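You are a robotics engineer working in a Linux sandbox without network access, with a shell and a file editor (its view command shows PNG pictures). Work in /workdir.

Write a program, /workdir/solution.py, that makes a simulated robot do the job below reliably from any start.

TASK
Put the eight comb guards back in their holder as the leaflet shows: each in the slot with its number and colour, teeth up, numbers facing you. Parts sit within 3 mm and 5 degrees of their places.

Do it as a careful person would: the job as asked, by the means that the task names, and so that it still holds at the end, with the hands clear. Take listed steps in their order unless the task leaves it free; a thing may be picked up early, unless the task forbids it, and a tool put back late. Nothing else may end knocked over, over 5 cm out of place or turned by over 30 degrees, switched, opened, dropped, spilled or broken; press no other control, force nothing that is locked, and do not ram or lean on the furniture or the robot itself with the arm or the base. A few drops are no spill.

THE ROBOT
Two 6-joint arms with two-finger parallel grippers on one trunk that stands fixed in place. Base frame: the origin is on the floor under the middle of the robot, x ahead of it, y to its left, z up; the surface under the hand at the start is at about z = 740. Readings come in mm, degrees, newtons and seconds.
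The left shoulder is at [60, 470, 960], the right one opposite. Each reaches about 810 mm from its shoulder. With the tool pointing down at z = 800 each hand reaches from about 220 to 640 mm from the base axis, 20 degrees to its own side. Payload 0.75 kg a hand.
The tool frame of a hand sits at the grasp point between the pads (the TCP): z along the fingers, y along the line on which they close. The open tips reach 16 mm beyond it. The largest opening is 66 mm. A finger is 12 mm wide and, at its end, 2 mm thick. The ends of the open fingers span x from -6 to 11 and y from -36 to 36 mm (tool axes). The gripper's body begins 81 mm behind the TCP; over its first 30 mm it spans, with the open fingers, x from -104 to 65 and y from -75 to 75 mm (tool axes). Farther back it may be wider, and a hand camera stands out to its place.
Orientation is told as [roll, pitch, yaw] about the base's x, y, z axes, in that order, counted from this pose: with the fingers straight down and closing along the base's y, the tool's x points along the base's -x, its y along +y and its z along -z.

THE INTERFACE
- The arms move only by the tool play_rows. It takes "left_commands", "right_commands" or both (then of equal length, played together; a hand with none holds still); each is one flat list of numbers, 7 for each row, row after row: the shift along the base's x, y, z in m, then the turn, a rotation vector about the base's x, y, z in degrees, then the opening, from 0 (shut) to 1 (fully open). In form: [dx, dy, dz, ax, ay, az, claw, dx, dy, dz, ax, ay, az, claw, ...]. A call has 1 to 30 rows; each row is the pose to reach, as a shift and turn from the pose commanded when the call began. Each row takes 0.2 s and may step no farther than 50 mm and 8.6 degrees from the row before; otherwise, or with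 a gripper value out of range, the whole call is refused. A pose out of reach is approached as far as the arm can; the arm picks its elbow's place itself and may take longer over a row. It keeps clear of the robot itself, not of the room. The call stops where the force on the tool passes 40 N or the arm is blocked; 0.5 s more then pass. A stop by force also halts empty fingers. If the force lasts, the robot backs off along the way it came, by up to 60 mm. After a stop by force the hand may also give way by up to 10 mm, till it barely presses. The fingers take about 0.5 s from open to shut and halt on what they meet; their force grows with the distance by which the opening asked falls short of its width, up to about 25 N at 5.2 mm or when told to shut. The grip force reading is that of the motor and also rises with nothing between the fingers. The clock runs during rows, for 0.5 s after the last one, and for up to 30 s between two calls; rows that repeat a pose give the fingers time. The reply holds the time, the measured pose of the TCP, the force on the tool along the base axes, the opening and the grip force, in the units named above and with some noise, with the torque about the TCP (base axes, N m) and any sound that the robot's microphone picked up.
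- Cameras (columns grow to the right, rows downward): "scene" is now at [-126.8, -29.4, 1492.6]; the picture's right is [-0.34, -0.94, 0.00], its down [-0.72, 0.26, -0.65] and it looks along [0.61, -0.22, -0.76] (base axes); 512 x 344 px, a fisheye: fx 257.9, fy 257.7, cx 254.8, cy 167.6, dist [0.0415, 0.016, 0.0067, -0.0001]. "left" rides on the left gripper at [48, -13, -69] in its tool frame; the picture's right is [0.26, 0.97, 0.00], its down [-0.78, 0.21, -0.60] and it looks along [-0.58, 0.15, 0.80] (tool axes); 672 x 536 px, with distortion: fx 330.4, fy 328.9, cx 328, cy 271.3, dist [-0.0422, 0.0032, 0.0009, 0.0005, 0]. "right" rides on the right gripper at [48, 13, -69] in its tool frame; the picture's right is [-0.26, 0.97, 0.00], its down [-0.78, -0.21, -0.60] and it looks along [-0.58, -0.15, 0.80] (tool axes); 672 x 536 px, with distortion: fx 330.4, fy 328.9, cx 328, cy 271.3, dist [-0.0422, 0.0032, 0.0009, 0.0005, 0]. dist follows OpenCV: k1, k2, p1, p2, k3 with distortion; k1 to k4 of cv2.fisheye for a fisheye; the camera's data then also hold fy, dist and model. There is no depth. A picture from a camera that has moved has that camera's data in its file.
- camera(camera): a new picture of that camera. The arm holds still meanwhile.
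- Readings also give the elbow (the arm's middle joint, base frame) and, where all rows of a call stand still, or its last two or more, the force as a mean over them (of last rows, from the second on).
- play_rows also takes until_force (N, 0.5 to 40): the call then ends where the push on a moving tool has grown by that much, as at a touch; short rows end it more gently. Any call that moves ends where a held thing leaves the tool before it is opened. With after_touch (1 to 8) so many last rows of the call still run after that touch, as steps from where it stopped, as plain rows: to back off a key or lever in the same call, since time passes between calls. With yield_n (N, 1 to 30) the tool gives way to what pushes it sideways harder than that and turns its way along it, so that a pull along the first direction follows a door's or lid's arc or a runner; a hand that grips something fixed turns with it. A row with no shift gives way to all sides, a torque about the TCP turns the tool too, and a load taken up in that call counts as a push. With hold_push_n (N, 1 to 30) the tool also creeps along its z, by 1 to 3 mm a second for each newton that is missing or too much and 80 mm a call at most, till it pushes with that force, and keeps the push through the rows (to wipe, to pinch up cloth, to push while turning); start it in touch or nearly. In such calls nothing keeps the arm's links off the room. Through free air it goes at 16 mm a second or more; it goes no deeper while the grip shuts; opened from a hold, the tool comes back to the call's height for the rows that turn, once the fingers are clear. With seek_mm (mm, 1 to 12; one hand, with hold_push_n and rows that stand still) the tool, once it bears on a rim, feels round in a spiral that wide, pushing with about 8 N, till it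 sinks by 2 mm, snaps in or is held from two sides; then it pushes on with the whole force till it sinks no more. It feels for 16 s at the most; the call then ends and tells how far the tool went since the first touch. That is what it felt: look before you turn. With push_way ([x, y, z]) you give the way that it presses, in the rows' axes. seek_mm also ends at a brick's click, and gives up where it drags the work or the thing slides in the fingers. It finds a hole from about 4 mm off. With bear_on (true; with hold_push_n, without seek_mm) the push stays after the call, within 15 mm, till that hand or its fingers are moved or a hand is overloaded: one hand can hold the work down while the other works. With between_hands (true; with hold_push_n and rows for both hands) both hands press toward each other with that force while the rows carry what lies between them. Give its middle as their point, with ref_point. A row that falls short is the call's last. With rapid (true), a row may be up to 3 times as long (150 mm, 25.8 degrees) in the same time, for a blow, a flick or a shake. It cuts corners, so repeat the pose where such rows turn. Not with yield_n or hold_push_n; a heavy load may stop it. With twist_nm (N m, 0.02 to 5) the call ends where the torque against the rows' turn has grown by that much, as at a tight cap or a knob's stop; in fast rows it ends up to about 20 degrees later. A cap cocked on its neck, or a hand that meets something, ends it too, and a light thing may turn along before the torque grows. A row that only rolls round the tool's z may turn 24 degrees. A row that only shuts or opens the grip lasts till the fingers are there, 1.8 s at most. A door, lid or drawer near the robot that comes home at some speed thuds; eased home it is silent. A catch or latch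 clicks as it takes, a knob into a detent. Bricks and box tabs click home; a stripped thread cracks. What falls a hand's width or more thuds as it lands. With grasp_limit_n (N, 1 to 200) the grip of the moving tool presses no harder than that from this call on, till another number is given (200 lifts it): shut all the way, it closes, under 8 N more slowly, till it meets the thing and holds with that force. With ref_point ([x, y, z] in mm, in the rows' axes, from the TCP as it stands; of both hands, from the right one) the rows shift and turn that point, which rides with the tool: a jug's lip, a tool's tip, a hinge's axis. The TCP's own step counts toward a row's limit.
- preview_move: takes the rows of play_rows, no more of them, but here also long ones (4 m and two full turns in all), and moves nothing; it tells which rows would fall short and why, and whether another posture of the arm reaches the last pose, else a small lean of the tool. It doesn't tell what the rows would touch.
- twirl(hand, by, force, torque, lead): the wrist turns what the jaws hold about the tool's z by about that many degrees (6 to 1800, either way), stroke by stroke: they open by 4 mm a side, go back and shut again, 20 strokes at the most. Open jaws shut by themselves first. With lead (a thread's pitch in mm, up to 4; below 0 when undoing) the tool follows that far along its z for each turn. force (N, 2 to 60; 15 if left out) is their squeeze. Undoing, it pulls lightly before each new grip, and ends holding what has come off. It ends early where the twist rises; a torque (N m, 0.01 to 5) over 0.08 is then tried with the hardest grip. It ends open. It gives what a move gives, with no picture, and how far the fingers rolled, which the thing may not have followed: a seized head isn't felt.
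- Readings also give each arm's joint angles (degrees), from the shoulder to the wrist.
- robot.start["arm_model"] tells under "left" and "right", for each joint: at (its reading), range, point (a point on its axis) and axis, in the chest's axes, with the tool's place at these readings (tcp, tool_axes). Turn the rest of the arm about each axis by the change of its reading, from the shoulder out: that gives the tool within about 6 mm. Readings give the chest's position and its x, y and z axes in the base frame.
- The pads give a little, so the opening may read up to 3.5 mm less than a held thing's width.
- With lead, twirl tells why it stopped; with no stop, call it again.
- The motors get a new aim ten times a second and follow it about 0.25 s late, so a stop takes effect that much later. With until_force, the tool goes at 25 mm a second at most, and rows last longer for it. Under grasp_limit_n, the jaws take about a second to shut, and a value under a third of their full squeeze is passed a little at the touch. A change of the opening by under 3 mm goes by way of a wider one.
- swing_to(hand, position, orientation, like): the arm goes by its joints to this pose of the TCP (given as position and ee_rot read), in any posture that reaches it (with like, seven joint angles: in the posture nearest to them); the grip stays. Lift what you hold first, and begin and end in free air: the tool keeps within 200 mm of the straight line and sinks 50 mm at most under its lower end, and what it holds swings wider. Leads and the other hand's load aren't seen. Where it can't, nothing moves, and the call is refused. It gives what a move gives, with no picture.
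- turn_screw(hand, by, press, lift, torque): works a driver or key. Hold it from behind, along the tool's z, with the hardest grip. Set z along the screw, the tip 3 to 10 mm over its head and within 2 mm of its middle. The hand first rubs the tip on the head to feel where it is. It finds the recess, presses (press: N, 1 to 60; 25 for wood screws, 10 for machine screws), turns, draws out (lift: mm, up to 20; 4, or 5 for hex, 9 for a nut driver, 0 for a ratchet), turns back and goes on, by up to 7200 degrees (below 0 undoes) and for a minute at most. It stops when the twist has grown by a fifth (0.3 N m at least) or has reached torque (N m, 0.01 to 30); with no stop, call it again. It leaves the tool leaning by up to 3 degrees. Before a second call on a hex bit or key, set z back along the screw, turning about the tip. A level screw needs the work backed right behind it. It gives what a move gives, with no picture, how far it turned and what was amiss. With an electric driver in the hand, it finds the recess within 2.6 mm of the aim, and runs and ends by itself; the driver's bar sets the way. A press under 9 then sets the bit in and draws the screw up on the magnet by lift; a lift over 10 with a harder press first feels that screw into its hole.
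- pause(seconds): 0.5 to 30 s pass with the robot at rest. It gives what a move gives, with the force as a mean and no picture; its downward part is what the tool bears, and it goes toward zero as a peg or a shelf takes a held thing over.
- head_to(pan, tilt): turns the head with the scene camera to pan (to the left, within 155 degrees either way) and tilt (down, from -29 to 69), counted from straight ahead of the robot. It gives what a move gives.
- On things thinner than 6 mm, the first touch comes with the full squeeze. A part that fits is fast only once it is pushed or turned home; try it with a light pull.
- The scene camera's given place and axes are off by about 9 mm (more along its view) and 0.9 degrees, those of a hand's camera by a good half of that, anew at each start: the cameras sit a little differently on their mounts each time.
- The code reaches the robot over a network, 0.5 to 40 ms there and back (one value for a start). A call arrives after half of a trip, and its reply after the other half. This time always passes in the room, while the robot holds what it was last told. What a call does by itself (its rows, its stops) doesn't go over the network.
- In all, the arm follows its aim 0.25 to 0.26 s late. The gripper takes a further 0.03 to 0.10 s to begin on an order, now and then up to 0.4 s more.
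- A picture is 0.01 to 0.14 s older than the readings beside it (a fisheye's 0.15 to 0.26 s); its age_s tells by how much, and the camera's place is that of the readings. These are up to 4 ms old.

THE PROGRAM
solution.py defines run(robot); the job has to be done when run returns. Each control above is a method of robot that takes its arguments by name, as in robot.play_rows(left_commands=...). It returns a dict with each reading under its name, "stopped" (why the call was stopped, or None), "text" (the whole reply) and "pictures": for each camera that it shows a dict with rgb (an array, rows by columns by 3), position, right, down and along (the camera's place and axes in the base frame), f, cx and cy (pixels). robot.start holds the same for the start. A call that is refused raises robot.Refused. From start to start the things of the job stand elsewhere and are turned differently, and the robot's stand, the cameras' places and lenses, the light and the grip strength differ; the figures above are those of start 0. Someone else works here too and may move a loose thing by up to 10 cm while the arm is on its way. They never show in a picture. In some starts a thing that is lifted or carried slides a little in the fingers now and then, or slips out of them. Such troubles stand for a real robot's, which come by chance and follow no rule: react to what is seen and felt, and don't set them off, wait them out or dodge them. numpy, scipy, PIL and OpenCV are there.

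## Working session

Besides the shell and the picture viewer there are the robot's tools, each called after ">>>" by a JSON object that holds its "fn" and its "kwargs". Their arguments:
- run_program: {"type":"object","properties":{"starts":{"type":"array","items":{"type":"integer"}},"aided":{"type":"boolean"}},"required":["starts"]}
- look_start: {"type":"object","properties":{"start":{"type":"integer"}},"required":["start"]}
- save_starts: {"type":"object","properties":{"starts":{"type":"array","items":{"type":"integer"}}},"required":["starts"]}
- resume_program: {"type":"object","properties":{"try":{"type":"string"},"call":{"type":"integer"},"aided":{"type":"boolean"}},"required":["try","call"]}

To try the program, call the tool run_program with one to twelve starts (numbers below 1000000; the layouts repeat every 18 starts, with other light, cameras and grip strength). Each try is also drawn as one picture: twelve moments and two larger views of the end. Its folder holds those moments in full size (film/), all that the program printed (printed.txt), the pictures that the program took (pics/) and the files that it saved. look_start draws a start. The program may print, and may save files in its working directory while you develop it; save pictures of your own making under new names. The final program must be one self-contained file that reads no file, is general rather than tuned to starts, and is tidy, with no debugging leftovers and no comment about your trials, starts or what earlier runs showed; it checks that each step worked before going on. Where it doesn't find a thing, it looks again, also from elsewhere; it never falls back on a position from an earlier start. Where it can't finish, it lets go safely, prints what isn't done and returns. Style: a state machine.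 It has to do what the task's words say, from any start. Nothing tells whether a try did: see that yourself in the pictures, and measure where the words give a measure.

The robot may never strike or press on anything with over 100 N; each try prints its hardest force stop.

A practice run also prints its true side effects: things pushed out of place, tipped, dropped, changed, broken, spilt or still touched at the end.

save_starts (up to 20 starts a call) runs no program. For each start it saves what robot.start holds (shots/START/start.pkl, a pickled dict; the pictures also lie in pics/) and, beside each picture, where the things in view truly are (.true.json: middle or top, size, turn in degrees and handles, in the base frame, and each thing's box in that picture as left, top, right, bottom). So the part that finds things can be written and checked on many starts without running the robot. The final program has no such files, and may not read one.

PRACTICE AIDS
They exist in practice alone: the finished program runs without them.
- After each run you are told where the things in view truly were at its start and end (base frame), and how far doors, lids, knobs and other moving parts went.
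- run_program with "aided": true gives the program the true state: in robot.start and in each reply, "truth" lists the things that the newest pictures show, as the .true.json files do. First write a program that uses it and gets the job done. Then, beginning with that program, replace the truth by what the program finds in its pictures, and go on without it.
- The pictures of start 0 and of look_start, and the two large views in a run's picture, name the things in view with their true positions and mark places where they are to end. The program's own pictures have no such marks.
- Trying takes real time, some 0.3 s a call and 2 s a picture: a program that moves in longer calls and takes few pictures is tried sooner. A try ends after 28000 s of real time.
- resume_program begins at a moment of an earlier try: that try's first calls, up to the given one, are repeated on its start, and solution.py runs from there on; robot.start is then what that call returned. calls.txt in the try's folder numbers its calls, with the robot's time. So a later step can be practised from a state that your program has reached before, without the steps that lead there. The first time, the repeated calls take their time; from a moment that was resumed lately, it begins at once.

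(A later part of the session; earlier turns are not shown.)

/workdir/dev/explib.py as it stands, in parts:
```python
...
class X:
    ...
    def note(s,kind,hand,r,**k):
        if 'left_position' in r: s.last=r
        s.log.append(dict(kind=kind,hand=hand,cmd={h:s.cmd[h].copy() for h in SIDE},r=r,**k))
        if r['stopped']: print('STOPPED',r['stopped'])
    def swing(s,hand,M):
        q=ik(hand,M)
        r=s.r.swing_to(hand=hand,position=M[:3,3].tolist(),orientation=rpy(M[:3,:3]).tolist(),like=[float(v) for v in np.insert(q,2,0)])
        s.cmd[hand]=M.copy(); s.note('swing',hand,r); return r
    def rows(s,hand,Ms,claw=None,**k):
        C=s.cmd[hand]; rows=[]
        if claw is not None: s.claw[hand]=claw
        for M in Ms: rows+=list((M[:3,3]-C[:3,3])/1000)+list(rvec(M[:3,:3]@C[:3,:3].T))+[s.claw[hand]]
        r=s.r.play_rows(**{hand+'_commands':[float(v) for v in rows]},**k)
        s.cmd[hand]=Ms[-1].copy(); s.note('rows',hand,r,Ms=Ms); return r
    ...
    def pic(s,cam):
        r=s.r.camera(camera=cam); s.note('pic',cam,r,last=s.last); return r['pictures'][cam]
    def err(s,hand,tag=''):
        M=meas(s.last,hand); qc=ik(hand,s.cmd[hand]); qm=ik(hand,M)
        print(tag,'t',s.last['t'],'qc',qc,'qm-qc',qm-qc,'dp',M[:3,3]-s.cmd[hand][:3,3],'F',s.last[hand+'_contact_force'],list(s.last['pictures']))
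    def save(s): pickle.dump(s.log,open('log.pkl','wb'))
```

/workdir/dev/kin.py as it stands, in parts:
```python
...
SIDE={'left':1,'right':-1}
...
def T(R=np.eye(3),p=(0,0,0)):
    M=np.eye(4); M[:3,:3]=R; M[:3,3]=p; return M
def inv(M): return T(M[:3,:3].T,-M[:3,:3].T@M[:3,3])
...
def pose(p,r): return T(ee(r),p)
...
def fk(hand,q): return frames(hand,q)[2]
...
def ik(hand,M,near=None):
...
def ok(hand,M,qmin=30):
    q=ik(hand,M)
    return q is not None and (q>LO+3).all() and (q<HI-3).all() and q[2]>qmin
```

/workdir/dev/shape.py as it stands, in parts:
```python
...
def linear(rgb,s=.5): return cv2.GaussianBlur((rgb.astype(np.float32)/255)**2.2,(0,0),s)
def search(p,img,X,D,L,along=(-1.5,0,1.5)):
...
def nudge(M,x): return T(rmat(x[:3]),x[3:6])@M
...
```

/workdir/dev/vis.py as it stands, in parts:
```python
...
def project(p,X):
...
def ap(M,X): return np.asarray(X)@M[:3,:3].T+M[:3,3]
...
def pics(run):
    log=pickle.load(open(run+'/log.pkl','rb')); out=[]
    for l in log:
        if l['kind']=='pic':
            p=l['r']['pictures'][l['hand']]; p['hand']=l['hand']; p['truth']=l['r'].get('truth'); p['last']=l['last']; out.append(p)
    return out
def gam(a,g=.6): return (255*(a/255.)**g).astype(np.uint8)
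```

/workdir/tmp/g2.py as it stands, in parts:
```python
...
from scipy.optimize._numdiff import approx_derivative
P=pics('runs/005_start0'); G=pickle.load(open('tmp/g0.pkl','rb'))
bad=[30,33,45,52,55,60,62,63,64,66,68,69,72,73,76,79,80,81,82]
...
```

View /workdir/tmp/t0.png

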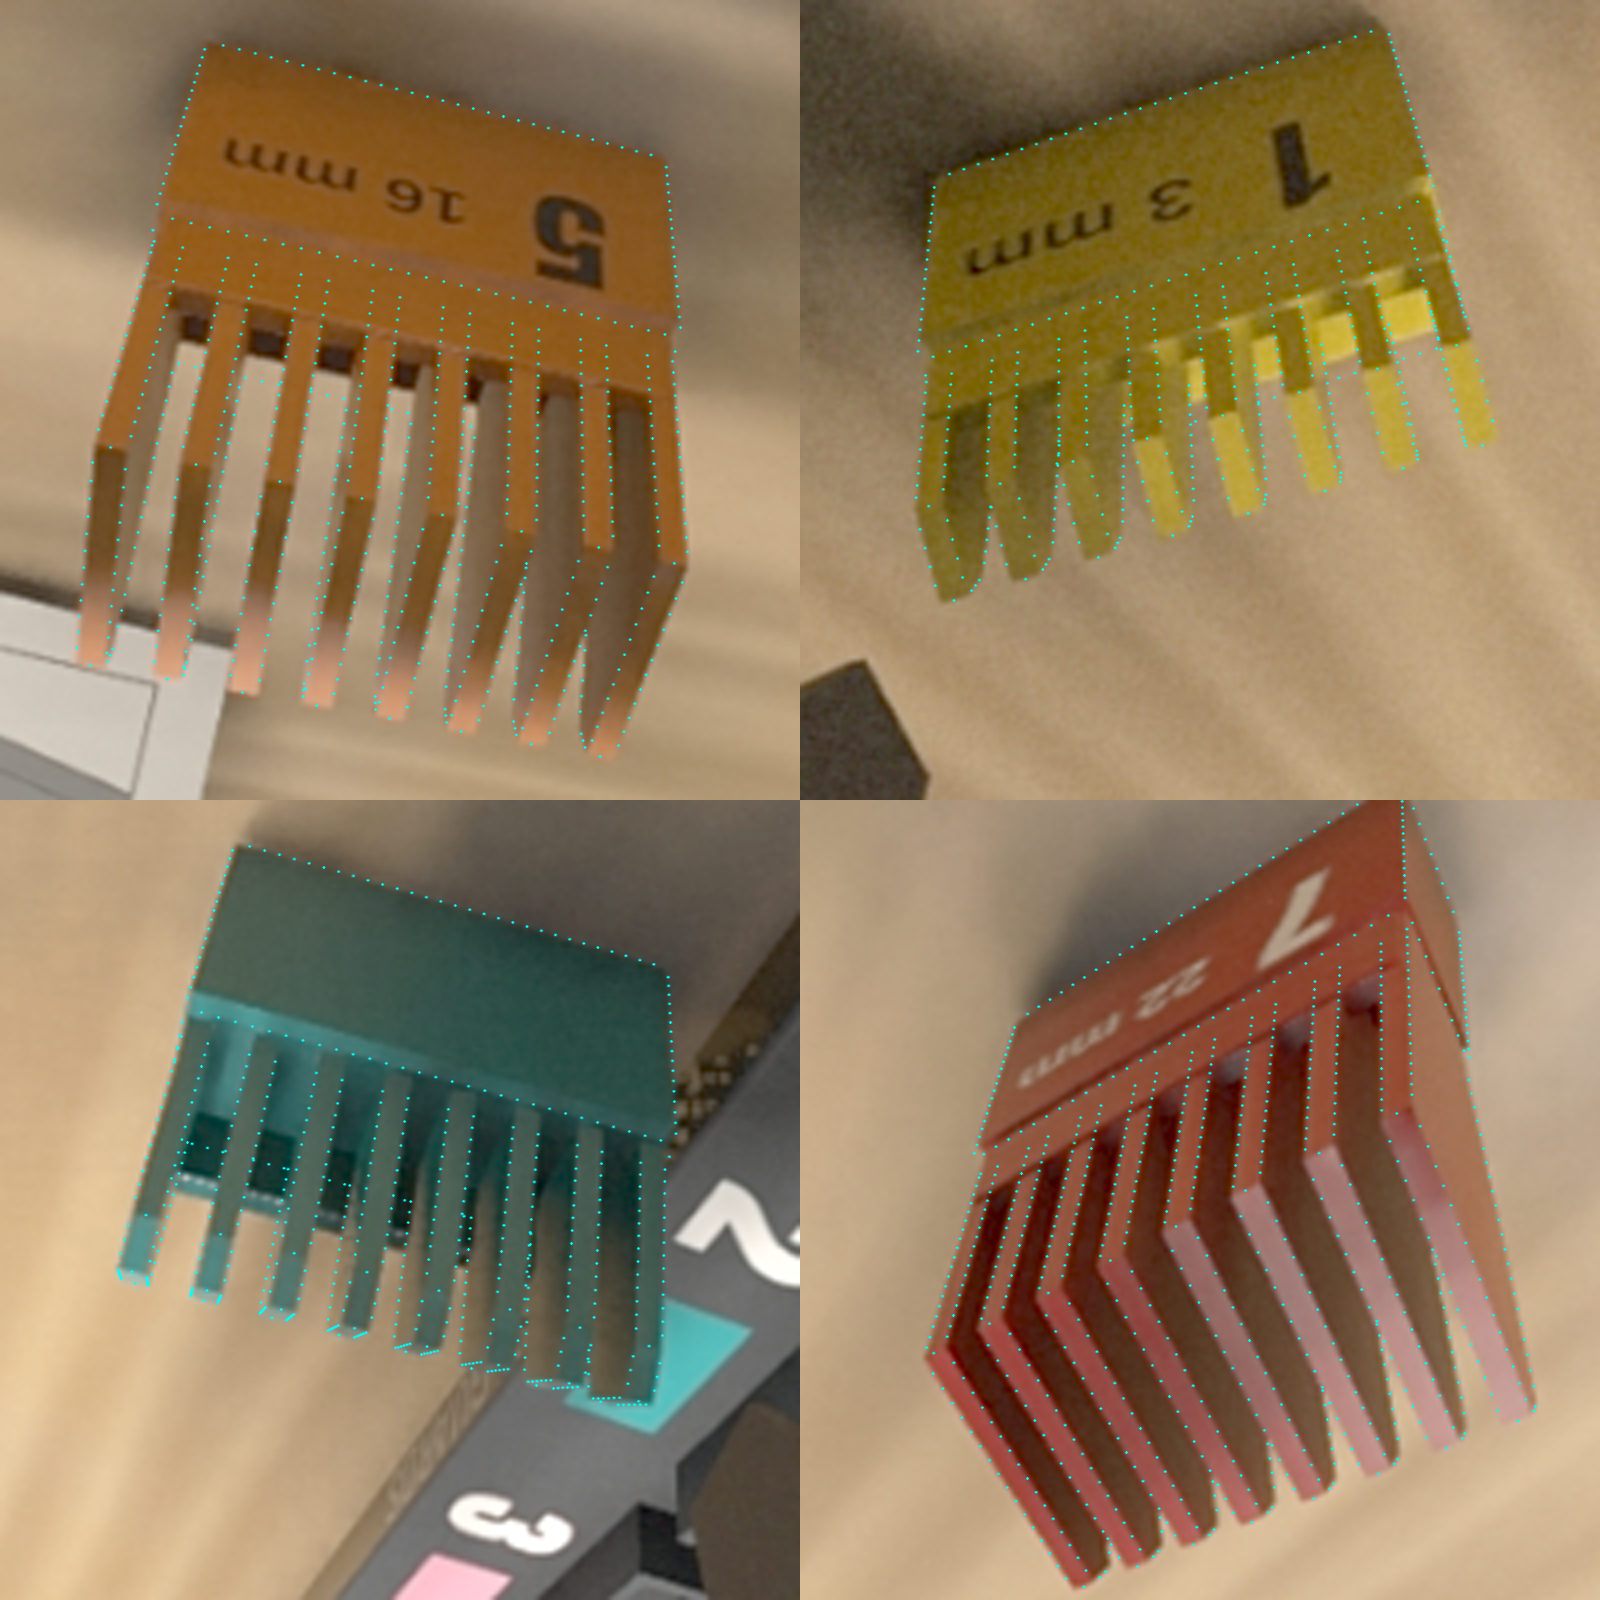

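```bash
cd /workdir && cat > dev/e3.py <<'E'
def run(robot):
    x=X(robot)
    x.swing('right',pose([330,-300,930],[0,25,0]))
    x.swing('left',pose([330,300,930],[0,25,0]))
    for w in (66,54,43,30):
        for h in SIDE:
            x.rows(h,[x.cmd[h]]*4,claw=w/66); print(h,w,x.last[h+'_width'],x.last[h+'_grasp_force']); x.pic(h)
    x.note('head','scene',robot.head_to(pan=0,tilt=50))
    for h in SIDE: x.swing(h,pose([250,470*SIDE[h],1050],[0,0,0]))
    x.pic('scene')
    x.save()
E
cat dev/kin.py dev/explib.py dev/e3.py > solution.py
cat > tmp/a.py <<'E'
import sys; sys.path.insert(0,'dev')
from vis import *
P=pics('runs/005_start0')
def grid(rgb,x0,y0,x1,y1,s=2.2):
    im=cv2.resize(gam(rgb[y0:y1,x0:x1,::-1],.4),None,fx=s,fy=s,interpolation=cv2.INTER_CUBIC)
    for x in range((x0+49)//50*50,x1,50):
        for y in range((y0+49)//50*50,y1,50):
            c=(int((x-x0+.5)*s),int((y-y0+.5)*s)); cv2.drawMarker(im,c,(0,255,255),0,8,1); cv2.putText(im,f'{x},{y}',(c[0]+3,c[1]-3),0,.35,(0,255,255),1)
    return im
cv2.imwrite('tmp/t0.png',np.vstack([grid(P[27]['rgb'],0,150,672,536),grid(P[16]['rgb'],0,150,672,536)]))
E
python3 tmp/a.py
```

```text
(no output)
```

>>> {"fn": "run_program", "kwargs": {"starts": [0,1,2,3,8,16], "aided": true}}

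```text
start 0: the program ran to its end; ended at 19 s after 22 calls; force stops 0; side effects: none; picture: runs/006_start0/film.png
truly, at the start (base frame, mm): yellow comb guard middle [574.0, -305.0, 766.0], turned -16.0 degrees; teal comb guard middle [456.0, 78.0, 767.0], turned 6.0 degrees; pink comb guard middle [314.0, -321.0, 768.0], turned -149.0 degrees; green comb guard middle [582.0, 391.0, 769.0], turned 17.0 degrees; orange comb guard middle [620.0, 301.0, 770.0], turned -90.0 degrees; blue comb guard middle [488.0, -177.0, 771.0], turned -101.0 degrees; red comb guard middle [455.0, 407.0, 772.0], turned 67.0 degrees; white comb guard middle [385.0, 53.0, 773.0], turned -36.0 degrees
truly, at the end (base frame, mm): yellow comb guard middle [574.0, -305.0, 766.0], turned -16.0 degrees; teal comb guard middle [456.0, 78.0, 767.0], turned 6.0 degrees; pink comb guard middle [314.0, -321.0, 768.0], turned -149.0 degrees; green comb guard middle [582.0, 391.0, 769.0], turned 17.0 degrees; orange comb guard middle [620.0, 301.0, 770.0], turned -90.0 degrees; blue comb guard middle [488.0, -177.0, 771.0], turned -101.0 degrees; red comb guard middle [455.0, 407.0, 772.0], turned 67.0 degrees; white comb guard middle [385.0, 53.0, 773.0], turned -36.0 degrees
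left 66 66.0 0.0
right 66 66.0 0.0
left 54 54.1 0.0
right 54 54.1 0.1
left 43 43.0 0.1
right 43 43.0 0.0
left 30 29.9 0.0
right 30 29.9 0.0

start 1: the program ran to its end; ended at 19 s after 22 calls; force stops 0; side effects: none; picture: runs/006_start1/film.png
truly, at the start (base frame, mm): yellow comb guard middle [373.0, -71.0, 766.0], turned -57.0 degrees; teal comb guard middle [423.0, 54.0, 767.0], turned 57.0 degrees; pink comb guard middle [548.0, -338.0, 768.0], turned 120.0 degrees; green comb guard middle [628.0, 267.0, 769.0], turned -56.0 degrees; orange comb guard middle [727.0, 286.0, 770.0], turned -123.0 degrees; blue comb guard middle [417.0, 154.0, 771.0], turned -75.0 degrees; red comb guard middle [293.0, 114.0, 772.0], turned -154.0 degrees; white comb guard middle [509.0, -188.0, 773.0], turned 88.0 degrees
truly, at the end (base frame, mm): yellow comb guard middle [373.0, -71.0, 766.0], turned -57.0 degrees; teal comb guard middle [423.0, 54.0, 767.0], turned 57.0 degrees; pink comb guard middle [548.0, -338.0, 768.0], turned 120.0 degrees; green comb guard middle [628.0, 267.0, 769.0], turned -56.0 degrees; orange comb guard middle [727.0, 286.0, 770.0], turned -123.0 degrees; blue comb guard middle [417.0, 154.0, 771.0], turned -75.0 degrees; red comb guard middle [293.0, 114.0, 772.0], turned -154.0 degrees; white comb guard middle [509.0, -188.0, 773.0], turned 88.0 degrees
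left 66 65.9 0.0
right 66 65.9 0.2
left 54 54.0 0.2
right 54 54.0 0.0
left 43 43.0 0.0
right 43 43.0 0.0
left 30 30.0 0.0
right 30 30.0 0.1

start 2: the program ran to its end; ended at 19 s after 22 calls; force stops 0; side effects: none; picture: runs/006_start2/film.png
truly, at the start (base frame, mm): yellow comb guard middle [468.0, -244.0, 766.0], turned 106.0 degrees; teal comb guard middle [426.0, 15.0, 767.0], turned -156.0 degrees; pink comb guard middle [701.0, -266.0, 768.0], turned -5.0 degrees; green comb guard middle [598.0, 289.0, 769.0], turned 65.0 degrees; orange comb guard middle [450.0, 340.0, 770.0], turned 107.0 degrees; blue comb guard middle [347.0, -193.0, 771.0], turned 108.0 degrees; red comb guard middle [400.0, 137.0, 772.0], turned -33.0 degrees; white comb guard middle [362.0, -396.0, 773.0], turned 88.0 degrees
truly, at the end (base frame, mm): yellow comb guard middle [468.0, -244.0, 766.0], turned 106.0 degrees; teal comb guard middle [426.0, 15.0, 767.0], turned -156.0 degrees; pink comb guard middle [701.0, -266.0, 768.0], turned -5.0 degrees; green comb guard middle [598.0, 289.0, 769.0], turned 65.0 degrees; orange comb guard middle [450.0, 340.0, 770.0], turned 107.0 degrees; blue comb guard middle [347.0, -193.0, 771.0], turned 108.0 degrees; red comb guard middle [400.0, 137.0, 772.0], turned -33.0 degrees; white comb guard middle [362.0, -396.0, 773.0], turned 88.0 degrees
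left 66 65.9 0.0
right 66 65.9 0.1
left 54 54.0 0.1
right 54 54.0 0.0
left 43 42.9 0.1
right 43 42.9 0.0
left 30 30.0 0.0
right 30 30.0 0.1

start 3: the program ran to its end; ended at 19 s after 22 calls; force stops 0; side effects: none; picture: runs/006_start3/film.png
truly, at the start (base frame, mm): yellow comb guard middle [556.0, -159.0, 766.0], turned 80.0 degrees; teal comb guard middle [270.0, 197.0, 767.0], turned 104.0 degrees; pink comb guard middle [359.0, -94.0, 768.0], turned 52.0 degrees; green comb guard middle [412.0, 68.0, 769.0], turned 165.0 degrees; orange comb guard middle [497.0, 329.0, 770.0], turned 142.0 degrees; blue comb guard middle [656.0, -158.0, 771.0], turned 97.0 degrees; red comb guard middle [430.0, -43.0, 772.0], turned 151.0 degrees; white comb guard middle [416.0, -258.0, 773.0], turned -172.0 degrees; comb guard leaflet middle [792.0, 120.0, 873.0], turned -88.0 degrees
truly, at the end (base frame, mm): yellow comb guard middle [556.0, -159.0, 766.0], turned 80.0 degrees; teal comb guard middle [270.0, 197.0, 767.0], turned 104.0 degrees; pink comb guard middle [359.0, -94.0, 768.0], turned 52.0 degrees; green comb guard middle [412.0, 68.0, 769.0], turned 165.0 degrees; orange comb guard middle [497.0, 329.0, 770.0], turned 142.0 degrees; blue comb guard middle [656.0, -158.0, 771.0], turned 97.0 degrees; red comb guard middle [430.0, -43.0, 772.0], turned 151.0 degrees; white comb guard middle [416.0, -258.0, 773.0], turned -172.0 degrees
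left 66 66.0 0.1
right 66 66.0 0.1
left 54 54.1 0.0
right 54 54.1 0.1
left 43 42.9 0.1
right 43 42.9 0.0
left 30 29.9 0.0
right 30 29.9 0.0

start 8: the program ran to its end; ended at 20 s after 22 calls; force stops 0; side effects: none; picture: runs/006_start8/film.png
truly, at the start (base frame, mm): yellow comb guard middle [431.0, -212.0, 766.0], turned -153.0 degrees; teal comb guard middle [608.0, 94.0, 767.0], turned 144.0 degrees; pink comb guard middle [447.0, -95.0, 768.0], turned -105.0 degrees; green comb guard middle [530.0, 170.0, 769.0], turned 144.0 degrees; orange comb guard middle [630.0, -89.0, 770.0], turned -104.0 degrees; blue comb guard middle [333.0, -506.0, 771.0], turned 87.0 degrees; red comb guard middle [339.0, 69.0, 772.0], turned 135.0 degrees; white comb guard middle [614.0, -393.0, 773.0], turned 32.0 degrees; comb guard leaflet middle [775.0, -239.0, 873.0], turned -94.0 degrees
truly, at the end (base frame, mm): yellow comb guard middle [431.0, -212.0, 766.0], turned -153.0 degrees; teal comb guard middle [608.0, 94.0, 767.0], turned 144.0 degrees; pink comb guard middle [447.0, -95.0, 768.0], turned -105.0 degrees; green comb guard middle [530.0, 170.0, 769.0], turned 144.0 degrees; orange comb guard middle [630.0, -89.0, 770.0], turned -104.0 degrees; blue comb guard middle [333.0, -506.0, 771.0], turned 87.0 degrees; red comb guard middle [339.0, 69.0, 772.0], turned 135.0 degrees; white comb guard middle [614.0, -393.0, 773.0], turned 32.0 degrees; clear heater lid middle [550.0, 635.0, 794.0], turned -87.0 degrees
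left 66 65.9 0.0
right 66 65.9 0.1
left 54 53.8 0.0
right 54 53.8 0.0
left 43 42.9 0.0
right 43 42.9 0.1
left 30 30.0 0.0
right 30 30.0 0.1

start 16: the program ran to its end; ended at 18 s after 22 calls; force stops 0; side effects: none; picture: runs/006_start16/film.png
truly, at the start (base frame, mm): yellow comb guard middle [538.0, -291.0, 766.0], turned -37.0 degrees; teal comb guard middle [583.0, 500.0, 767.0], turned 84.0 degrees; pink comb guard middle [412.0, -221.0, 768.0], turned -103.0 degrees; green comb guard middle [586.0, 368.0, 769.0], turned -145.0 degrees; orange comb guard middle [389.0, 336.0, 770.0], turned 157.0 degrees; blue comb guard middle [546.0, -125.0, 771.0], turned 16.0 degrees; red comb guard middle [348.0, 63.0, 772.0], turned 1.0 degrees; white comb guard middle [422.0, -149.0, 773.0], turned 148.0 degrees
truly, at the end (base frame, mm): yellow comb guard middle [538.0, -291.0, 766.0], turned -37.0 degrees; teal comb guard middle [583.0, 500.0, 767.0], turned 84.0 degrees; pink comb guard middle [412.0, -221.0, 768.0], turned -103.0 degrees; green comb guard middle [586.0, 368.0, 769.0], turned -145.0 degrees; orange comb guard middle [389.0, 336.0, 770.0], turned 157.0 degrees; blue comb guard middle [546.0, -125.0, 771.0], turned 16.0 degrees; red comb guard middle [348.0, 63.0, 772.0], turned 1.0 degrees; white comb guard middle [422.0, -149.0, 773.0], turned 148.0 degrees
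left 66 65.9 0.0
right 66 65.9 0.0
left 54 54.0 0.1
right 54 54.0 0.1
left 43 42.9 0.0
right 43 42.9 0.0
left 30 30.0 0.0
right 30 30.0 0.1
```

View /workdir/tmp/t0.png

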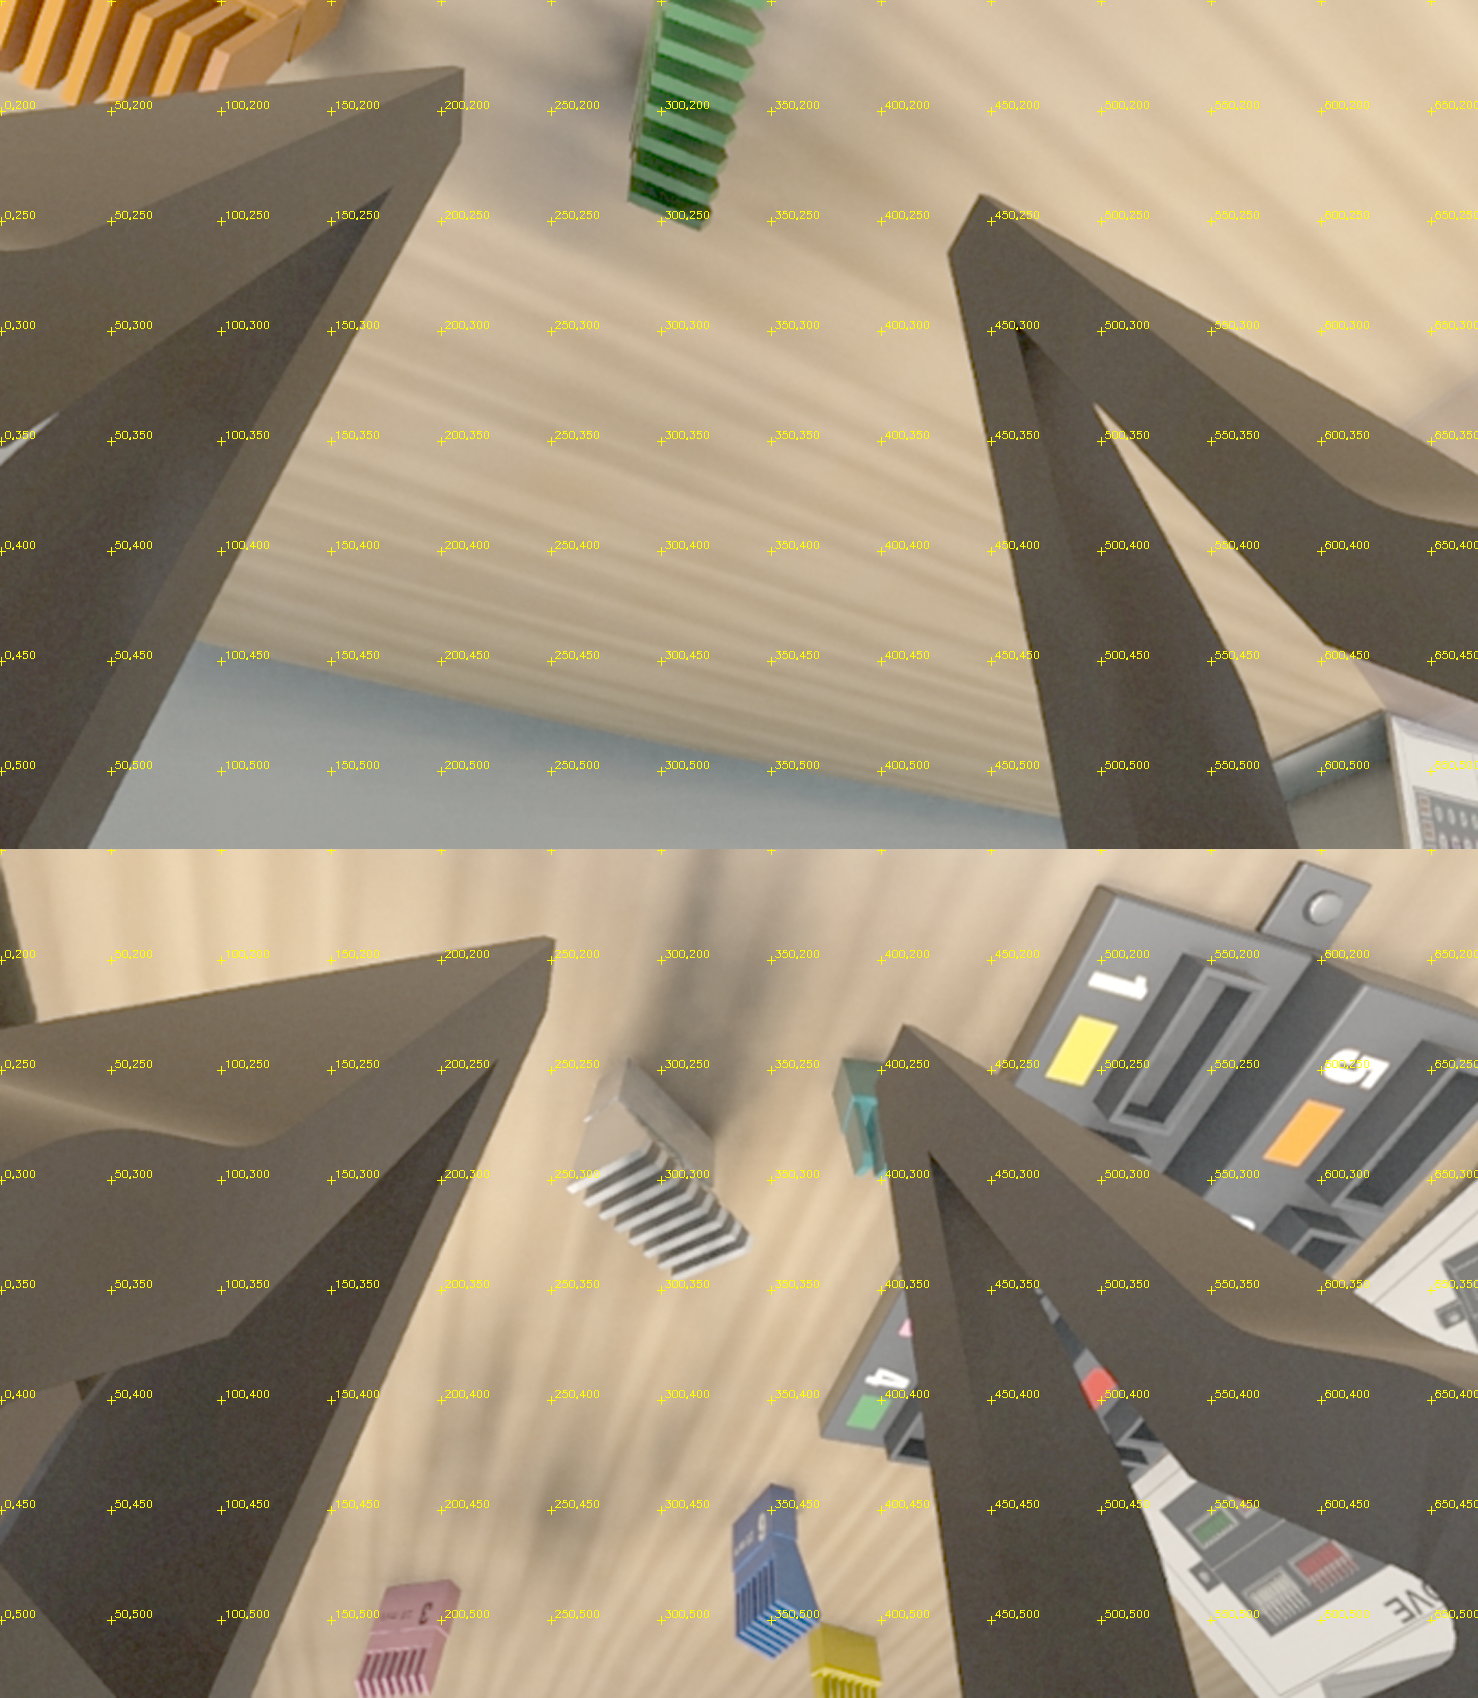

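```bash
cd /workdir && cat > tmp/f1.py <<'E'
import sys; sys.path.insert(0,'dev')
from shape import *
from scipy.optimize import least_squares
from scipy.optimize._numdiff import approx_derivative
def NOM(h):
    s=SIDE[h]; U,_,V=np.linalg.svd(np.array([[.256*s,-.7757,-.5769],[.9667,.2054*s,.1528*s],[0,-.5968,.8024]])); return T(U@V,[48,-12.7*s,-68.5])
# line ends: tip (x front, x rear, y, z front, z rear); rear edge y,x at z=15 and z=-25; outer edge likewise
def lines(f,w):
    L=[]
    for s in (-1,1):
        L+=[[(9,s*(w/2+f[0]),f[1]),(0,s*(w/2+f[2]),f[3])],[(f[4],s*(w/2+f[5]),13),(f[6],s*(w/2+f[7]),-25)],[(f[8],s*(w/2+f[9]),12),(f[10],s*(w/2+f[11]),-20)]]
    L=np.array(L,float); fr=[np.linspace(.1,.9,8),np.linspace(0,1,25),np.linspace(0,1,25)]*2
    P=np.concatenate([l[0]+(l[1]-l[0])*t[:,None] for l,t in zip(L,fr)]); D=np.concatenate([np.tile(l[1]-l[0],(len(t),1)) for l,t in zip(L,fr)])
    return P,D/np.linalg.norm(D,axis=1)[:,None]
# rough start from picked points of one camera
p0=pics('runs/005_start0')[27]
pick={66:[[(464,70),(461,142)],[(461,142),(90,848)],[(452,67),(0,114)],[(982,194),(948,254)],[(948,254),(1068,848)],[(990,196),(1478,473)]],44:[[(555,940),(547,1012)],[(547,1012),(250,1697)],[(545,937),(0,1028)],[(904,1024),(876,1083)],[(876,1083),(963,1697)],[(912,1026),(1478,1353)]]}
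def res0(x):
    o=[x[12:15]*3,x[15:18]*.1,(x[:12]-f0)*.1]
    for w,L in pick.items():
        P,D=lines(x[:12],w); uv=project(p0,ap(nudge(inv(NOM('left')),x[12:]),P)); a=0
        for l,n in zip(L,[8,25,25]*2):
            l=(np.array(l,float)-[0,0 if w==66 else 849])/2.2-.5+[0,150]; d=l[1]-l[0]; nn=np.array([-d[1],d[0]])/np.hypot(*d); o.append((uv[a:a+n]-l[0])@nn*.3); a+=n
    return np.concatenate(o)
f0=np.array([0,15,0,15,-2.5,0,-20,3,11,3,22,15.])
s=least_squares(res0,np.r_[f0,np.zeros(6)]); f=s.x[:12]; print(s.x)
cams=[]
for st in (0,1,2,3,8,16):
    P=pics(f'runs/006_start{st}')
    for h in SIDE: cams.append((h,[(p,p['last'][h+'_width']) for p in P if p['hand']==h],st))
for st in range(18):
    d=pickle.load(open(f'shots/{st}/start.pkl','rb'))
    if st not in (0,1,2,3,8,16):
        for h in SIDE: cams.append((h,[(d['pictures'][h],d[h+'_width'])],st))
X=np.zeros((len(cams),6))
def measure(j,L):
    h,ps,_=cams[j]; O=[]
    for p,w in ps:
        M=nudge(inv(NOM(h)),X[j]); P,D=lines(f,w)
        if 'lin' not in p: p['lin']=linear(p['rgb'])
        e,n,amp,off=search(p,p['lin'],ap(M,P),D@M[:3,:3].T,L); O.append((e,n,np.sqrt(np.minimum(amp,30)/30)*(amp>10)))
    return O
def resc(j,x,f,O):
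    h,ps,_=cams[j]; M=nudge(inv(NOM(h)),x)
    return np.concatenate([((e-project(p,ap(M,lines(f,w)[0])))*n).sum(1)*wt for (p,w),(e,n,wt) in zip(ps,O)])
prior=1/np.array([.3,.3,.3,2.5,2.5,3.5])*.5
for j in range(len(cams)):
    for L in (40,25,15,8,4):
        O=measure(j,L); X[j]=least_squares(lambda x:np.r_[resc(j,x,f,O),x*prior*L/2],X[j],loss='cauchy',f_scale=L/4).x
for outer in range(6):
    L=4 if outer<3 else 2; Os=[measure(j,L) for j in range(len(cams))]
    for it in range(3):
        n=12+6*len(cams); A=np.eye(n)*1e-3; b=np.zeros(n)
        for j in range(len(cams)):
            fn=lambda y:resc(j,y[12:],y[:12],Os[j]); y=np.r_[f,X[j]]; r=fn(y); J=approx_derivative(fn,y,method='2-point',abs_step=1e-3); w=1/(1+(r/(L/5))**2)
            ix=np.r_[0:12,12+6*j:18+6*j]; A[np.ix_(ix,ix)]+=J.T@(J*w[:,None]); b[ix]+=J.T@(w*r); k=ix[12:]; A[k,k]+=prior**2; b[k]+=prior**2*X[j]
        d=np.linalg.solve(A,b); f=f-d[:12]; X-=d[12:].reshape(-1,6)
print(repr(f))
for j,c in enumerate(cams): print(c[0],c[2],X[j],np.median(np.abs(resc(j,X[j],f,Os[j]))).round(2))
print(X.mean(0),X.std(0))
E
export OMP_NUM_THREADS=1 OPENBLAS_NUM_THREADS=1; time python3 tmp/f1.py
```

```text
[  1.16  13.93   0.92  13.62  -0.69   0.96 -14.48   4.67   9.65   4.02  16.78  17.15   0.02  -0.08  -0.03  -0.47  -0.31   2.  ]
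array([ -0.  ,  16.66,  -0.17,  16.33,  -2.85,   0.2 , -16.57,   4.06,   9.13,   4.05,  15.63,  17.91])
left 0 [-0.3  -0.06 -0.04 -0.34  0.16 -3.59] 0.1
right 0 [ 0.22 -0.04  0.47 -2.19 -2.67 -8.37] 0.1
left 1 [-0.16  0.05  0.32  0.85  2.46 -1.62] 0.09
right 1 [-0.26 -0.4  -0.02  0.68  4.97  3.51] 0.08
left 2 [-0.39 -0.5  -0.14 -1.81 -1.39 -1.99] 0.1
right 2 [-0.02  0.12 -0.08  1.74  0.37  2.18] 0.09
left 3 [ 0.06  0.19  0.25 -5.41 -1.34 -5.48] 0.13
right 3 [ 0.36  0.07  0.29  1.63  1.63 12.65] 0.1
left 8 [ 0.35 -0.1  -0.1   1.74 -3.9   5.43] 0.09
right 8 [ 0.12 -0.03  0.15 -3.96  0.06  7.35] 0.09
left 16 [-0.24 -0.24  0.19  4.17 -1.03 -6.01] 0.09
right 16 [-0.28 -0.02 -0.07 -2.74 -1.16 -0.14] 0.09
left 4 [ 0.28  0.13  0.21  0.28 -1.03 -0.68] 0.08
right 4 [-0.03 -0.16 -0.23 -5.09  1.36 12.88] 0.07
left 5 [-0.39  0.03  0.03 -2.02 -2.01  5.42] 0.07
right 5 [-0.27  0.46  0.03 -4.63 -3.21 -3.19] 0.07
left 6 [ 0.78 -0.14 -0.14 -1.18 -0.    6.44] 0.08
right 6 [ 0.35 -0.11 -0.17  1.05  4.42 -3.39] 0.08
left 7 [ 0.14 -0.12 -0.08  0.87  4.18  3.32] 0.07
right 7 [ 0.05 -0.09 -0.58  2.11 -0.92  0.11] 0.07
left 9 [-0.12 -0.38 -0.22  0.03  1.31 -2.88] 0.06
right 9 [ 0.19 -0.16  0.65 -5.34  1.57 -1.88] 0.05
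left 10 [-0.05 -0.05 -0.39  0.74  1.73 11.35] 0.06
right 10 [ 0.26  0.27 -0.27  5.67  2.82 -4.82] 0.06
left 11 [  0.04  -0.25   0.34   4.67  -1.29 -14.73] 0.11
right 11 [-0.21  0.34 -0.06  4.84  0.05 -9.76] 0.07
left 12 [ 0.35  0.02 -0.24  4.77 -0.83  0.79] 0.07
right 12 [-0.19  0.32 -0.06  0.4  -0.35 -2.56] 0.06
left 13 [ 0.14 -0.7  -0.2  -1.47 -2.11  7.44] 0.09
right 13 [ 0.29 -0.36  0.09 -1.51 -5.06  7.01] 0.08
left 14 [-0.1   0.15 -0.48  1.62 -0.95  2.9 ] 0.07
right 14 [-0.1   0.08 -0.37  0.16 -4.29 -7.04] 0.08
left 15 [ 0.19 -0.01 -0.06  4.2  -1.1   0.49] 0.08
right 15 [-0.16 -0.12 -0.21 -1.07  3.68 -7.46] 0.07
left 17 [-0.08 -0.22 -0.45 -2.77  2.63 -4.56] 0.07
right 17 [-0.07  0.23  0.48  3.53  3.88  4.94] 0.06
[ 0.02 -0.05 -0.03  0.12  0.07  0.11] [0.26 0.24 0.28 2.99 2.48 6.31]
real	0m10.655s
user	0m9.824s
sys	0m0.588s
```

```bash
cd /workdir && cat > tmp/a.py <<'E'
import sys; sys.path.insert(0,'dev')
from vis import *
ims=[]
for st in (0,1,2,3,8,16):
    p=pics(f'runs/006_start{st}')[-1]
    ims.append(cv2.resize(p['rgb'][40:250,60:450,::-1],None,fx=2.2,fy=2.2,interpolation=cv2.INTER_CUBIC))
print(p['position'],p['along'])
cv2.imwrite('tmp/t0.png',np.vstack([np.hstack(ims[k:k+2]) for k in (0,2,4)]))
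E
python3 tmp/a.py
```

```text
[-121.9   -0.1 1492.2] [ 0.64 -0.   -0.77]
```

View /workdir/tmp/t0.png

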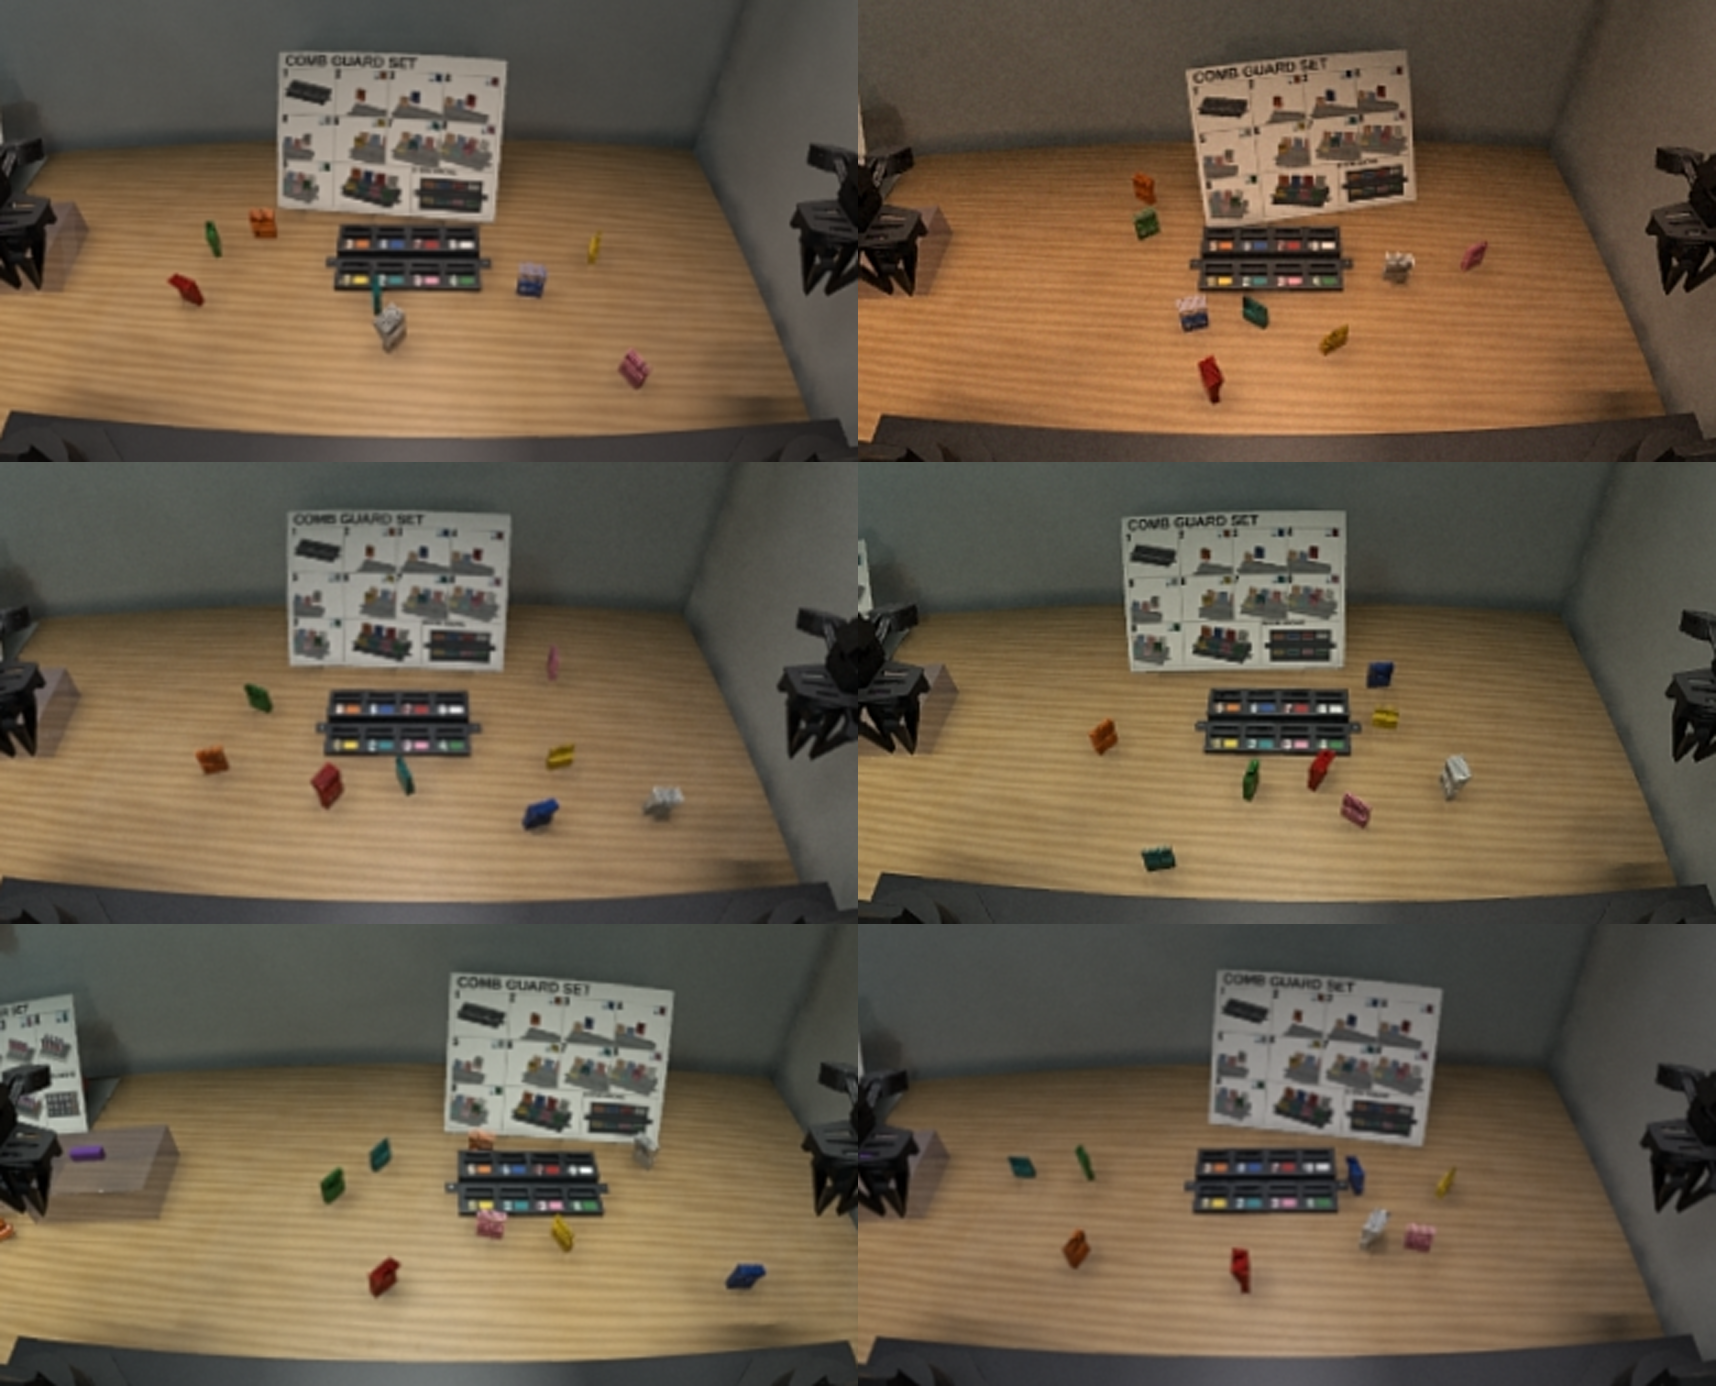

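```bash
cd /workdir && cat > dev/e4.py <<'E'
def run(robot):
    x=X(robot); rng=np.random.default_rng(int(robot.start['left_position'][0]*10))
    x.swing('right',pose([250,-470,1050],[0,0,0]))
    for h in ('left','right'):
        s=SIDE[h]
        x.swing(h,pose([520,60*s,930],[0,-55,0])); x.err(h)
        if h=='left':
            for i in range(10):
                x.rows(h,[x.cmd[h]]); x.err(h,'zero'); print(x.last[h+'_joint angles'])
        for i in range(14):
            while 1:
                M=pose([rng.uniform(280,560),s*rng.uniform(0,420),rng.uniform(905,980)],[0,rng.uniform(-55,10),rng.uniform(-90,90)])
                if ok(h,M,36) and ik(h,M)[4]>25 and abs(ik(h,M)[5])<150: break
            qa=ik(h,x.cmd[h]); qb=ik(h,M); n=int(np.abs(qb-qa).max()/4)+3
            for k in range(0,n,30): x.rows(h,[fk(h,qa+(qb-qa)*(j+1)/n) for j in range(k,min(n,k+30))])
            x.log[-1]['tag']='far'; x.err(h,'far')
            for k in range(3):
                qa=ik(h,x.cmd[h]); qb=qa+rng.choice([-1,1],6)*[1.,3.6,2.,1.6,1.6,1.6]; n=rng.choice([2,4,8])
                if not ok(h,fk(h,qb),30) or fk(h,qb)[2,3]<890: continue
                x.rows(h,[fk(h,qa+(qb-qa)*(j+1)/n) for j in range(n)]); x.log[-1]['tag']='near'; x.err(h,'near')
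        x.swing(h,pose([250,470*s,1050],[0,0,0]))
    x.save()
E
cat dev/kin.py dev/explib.py dev/e4.py > solution.py
```

```text
(no output)
```

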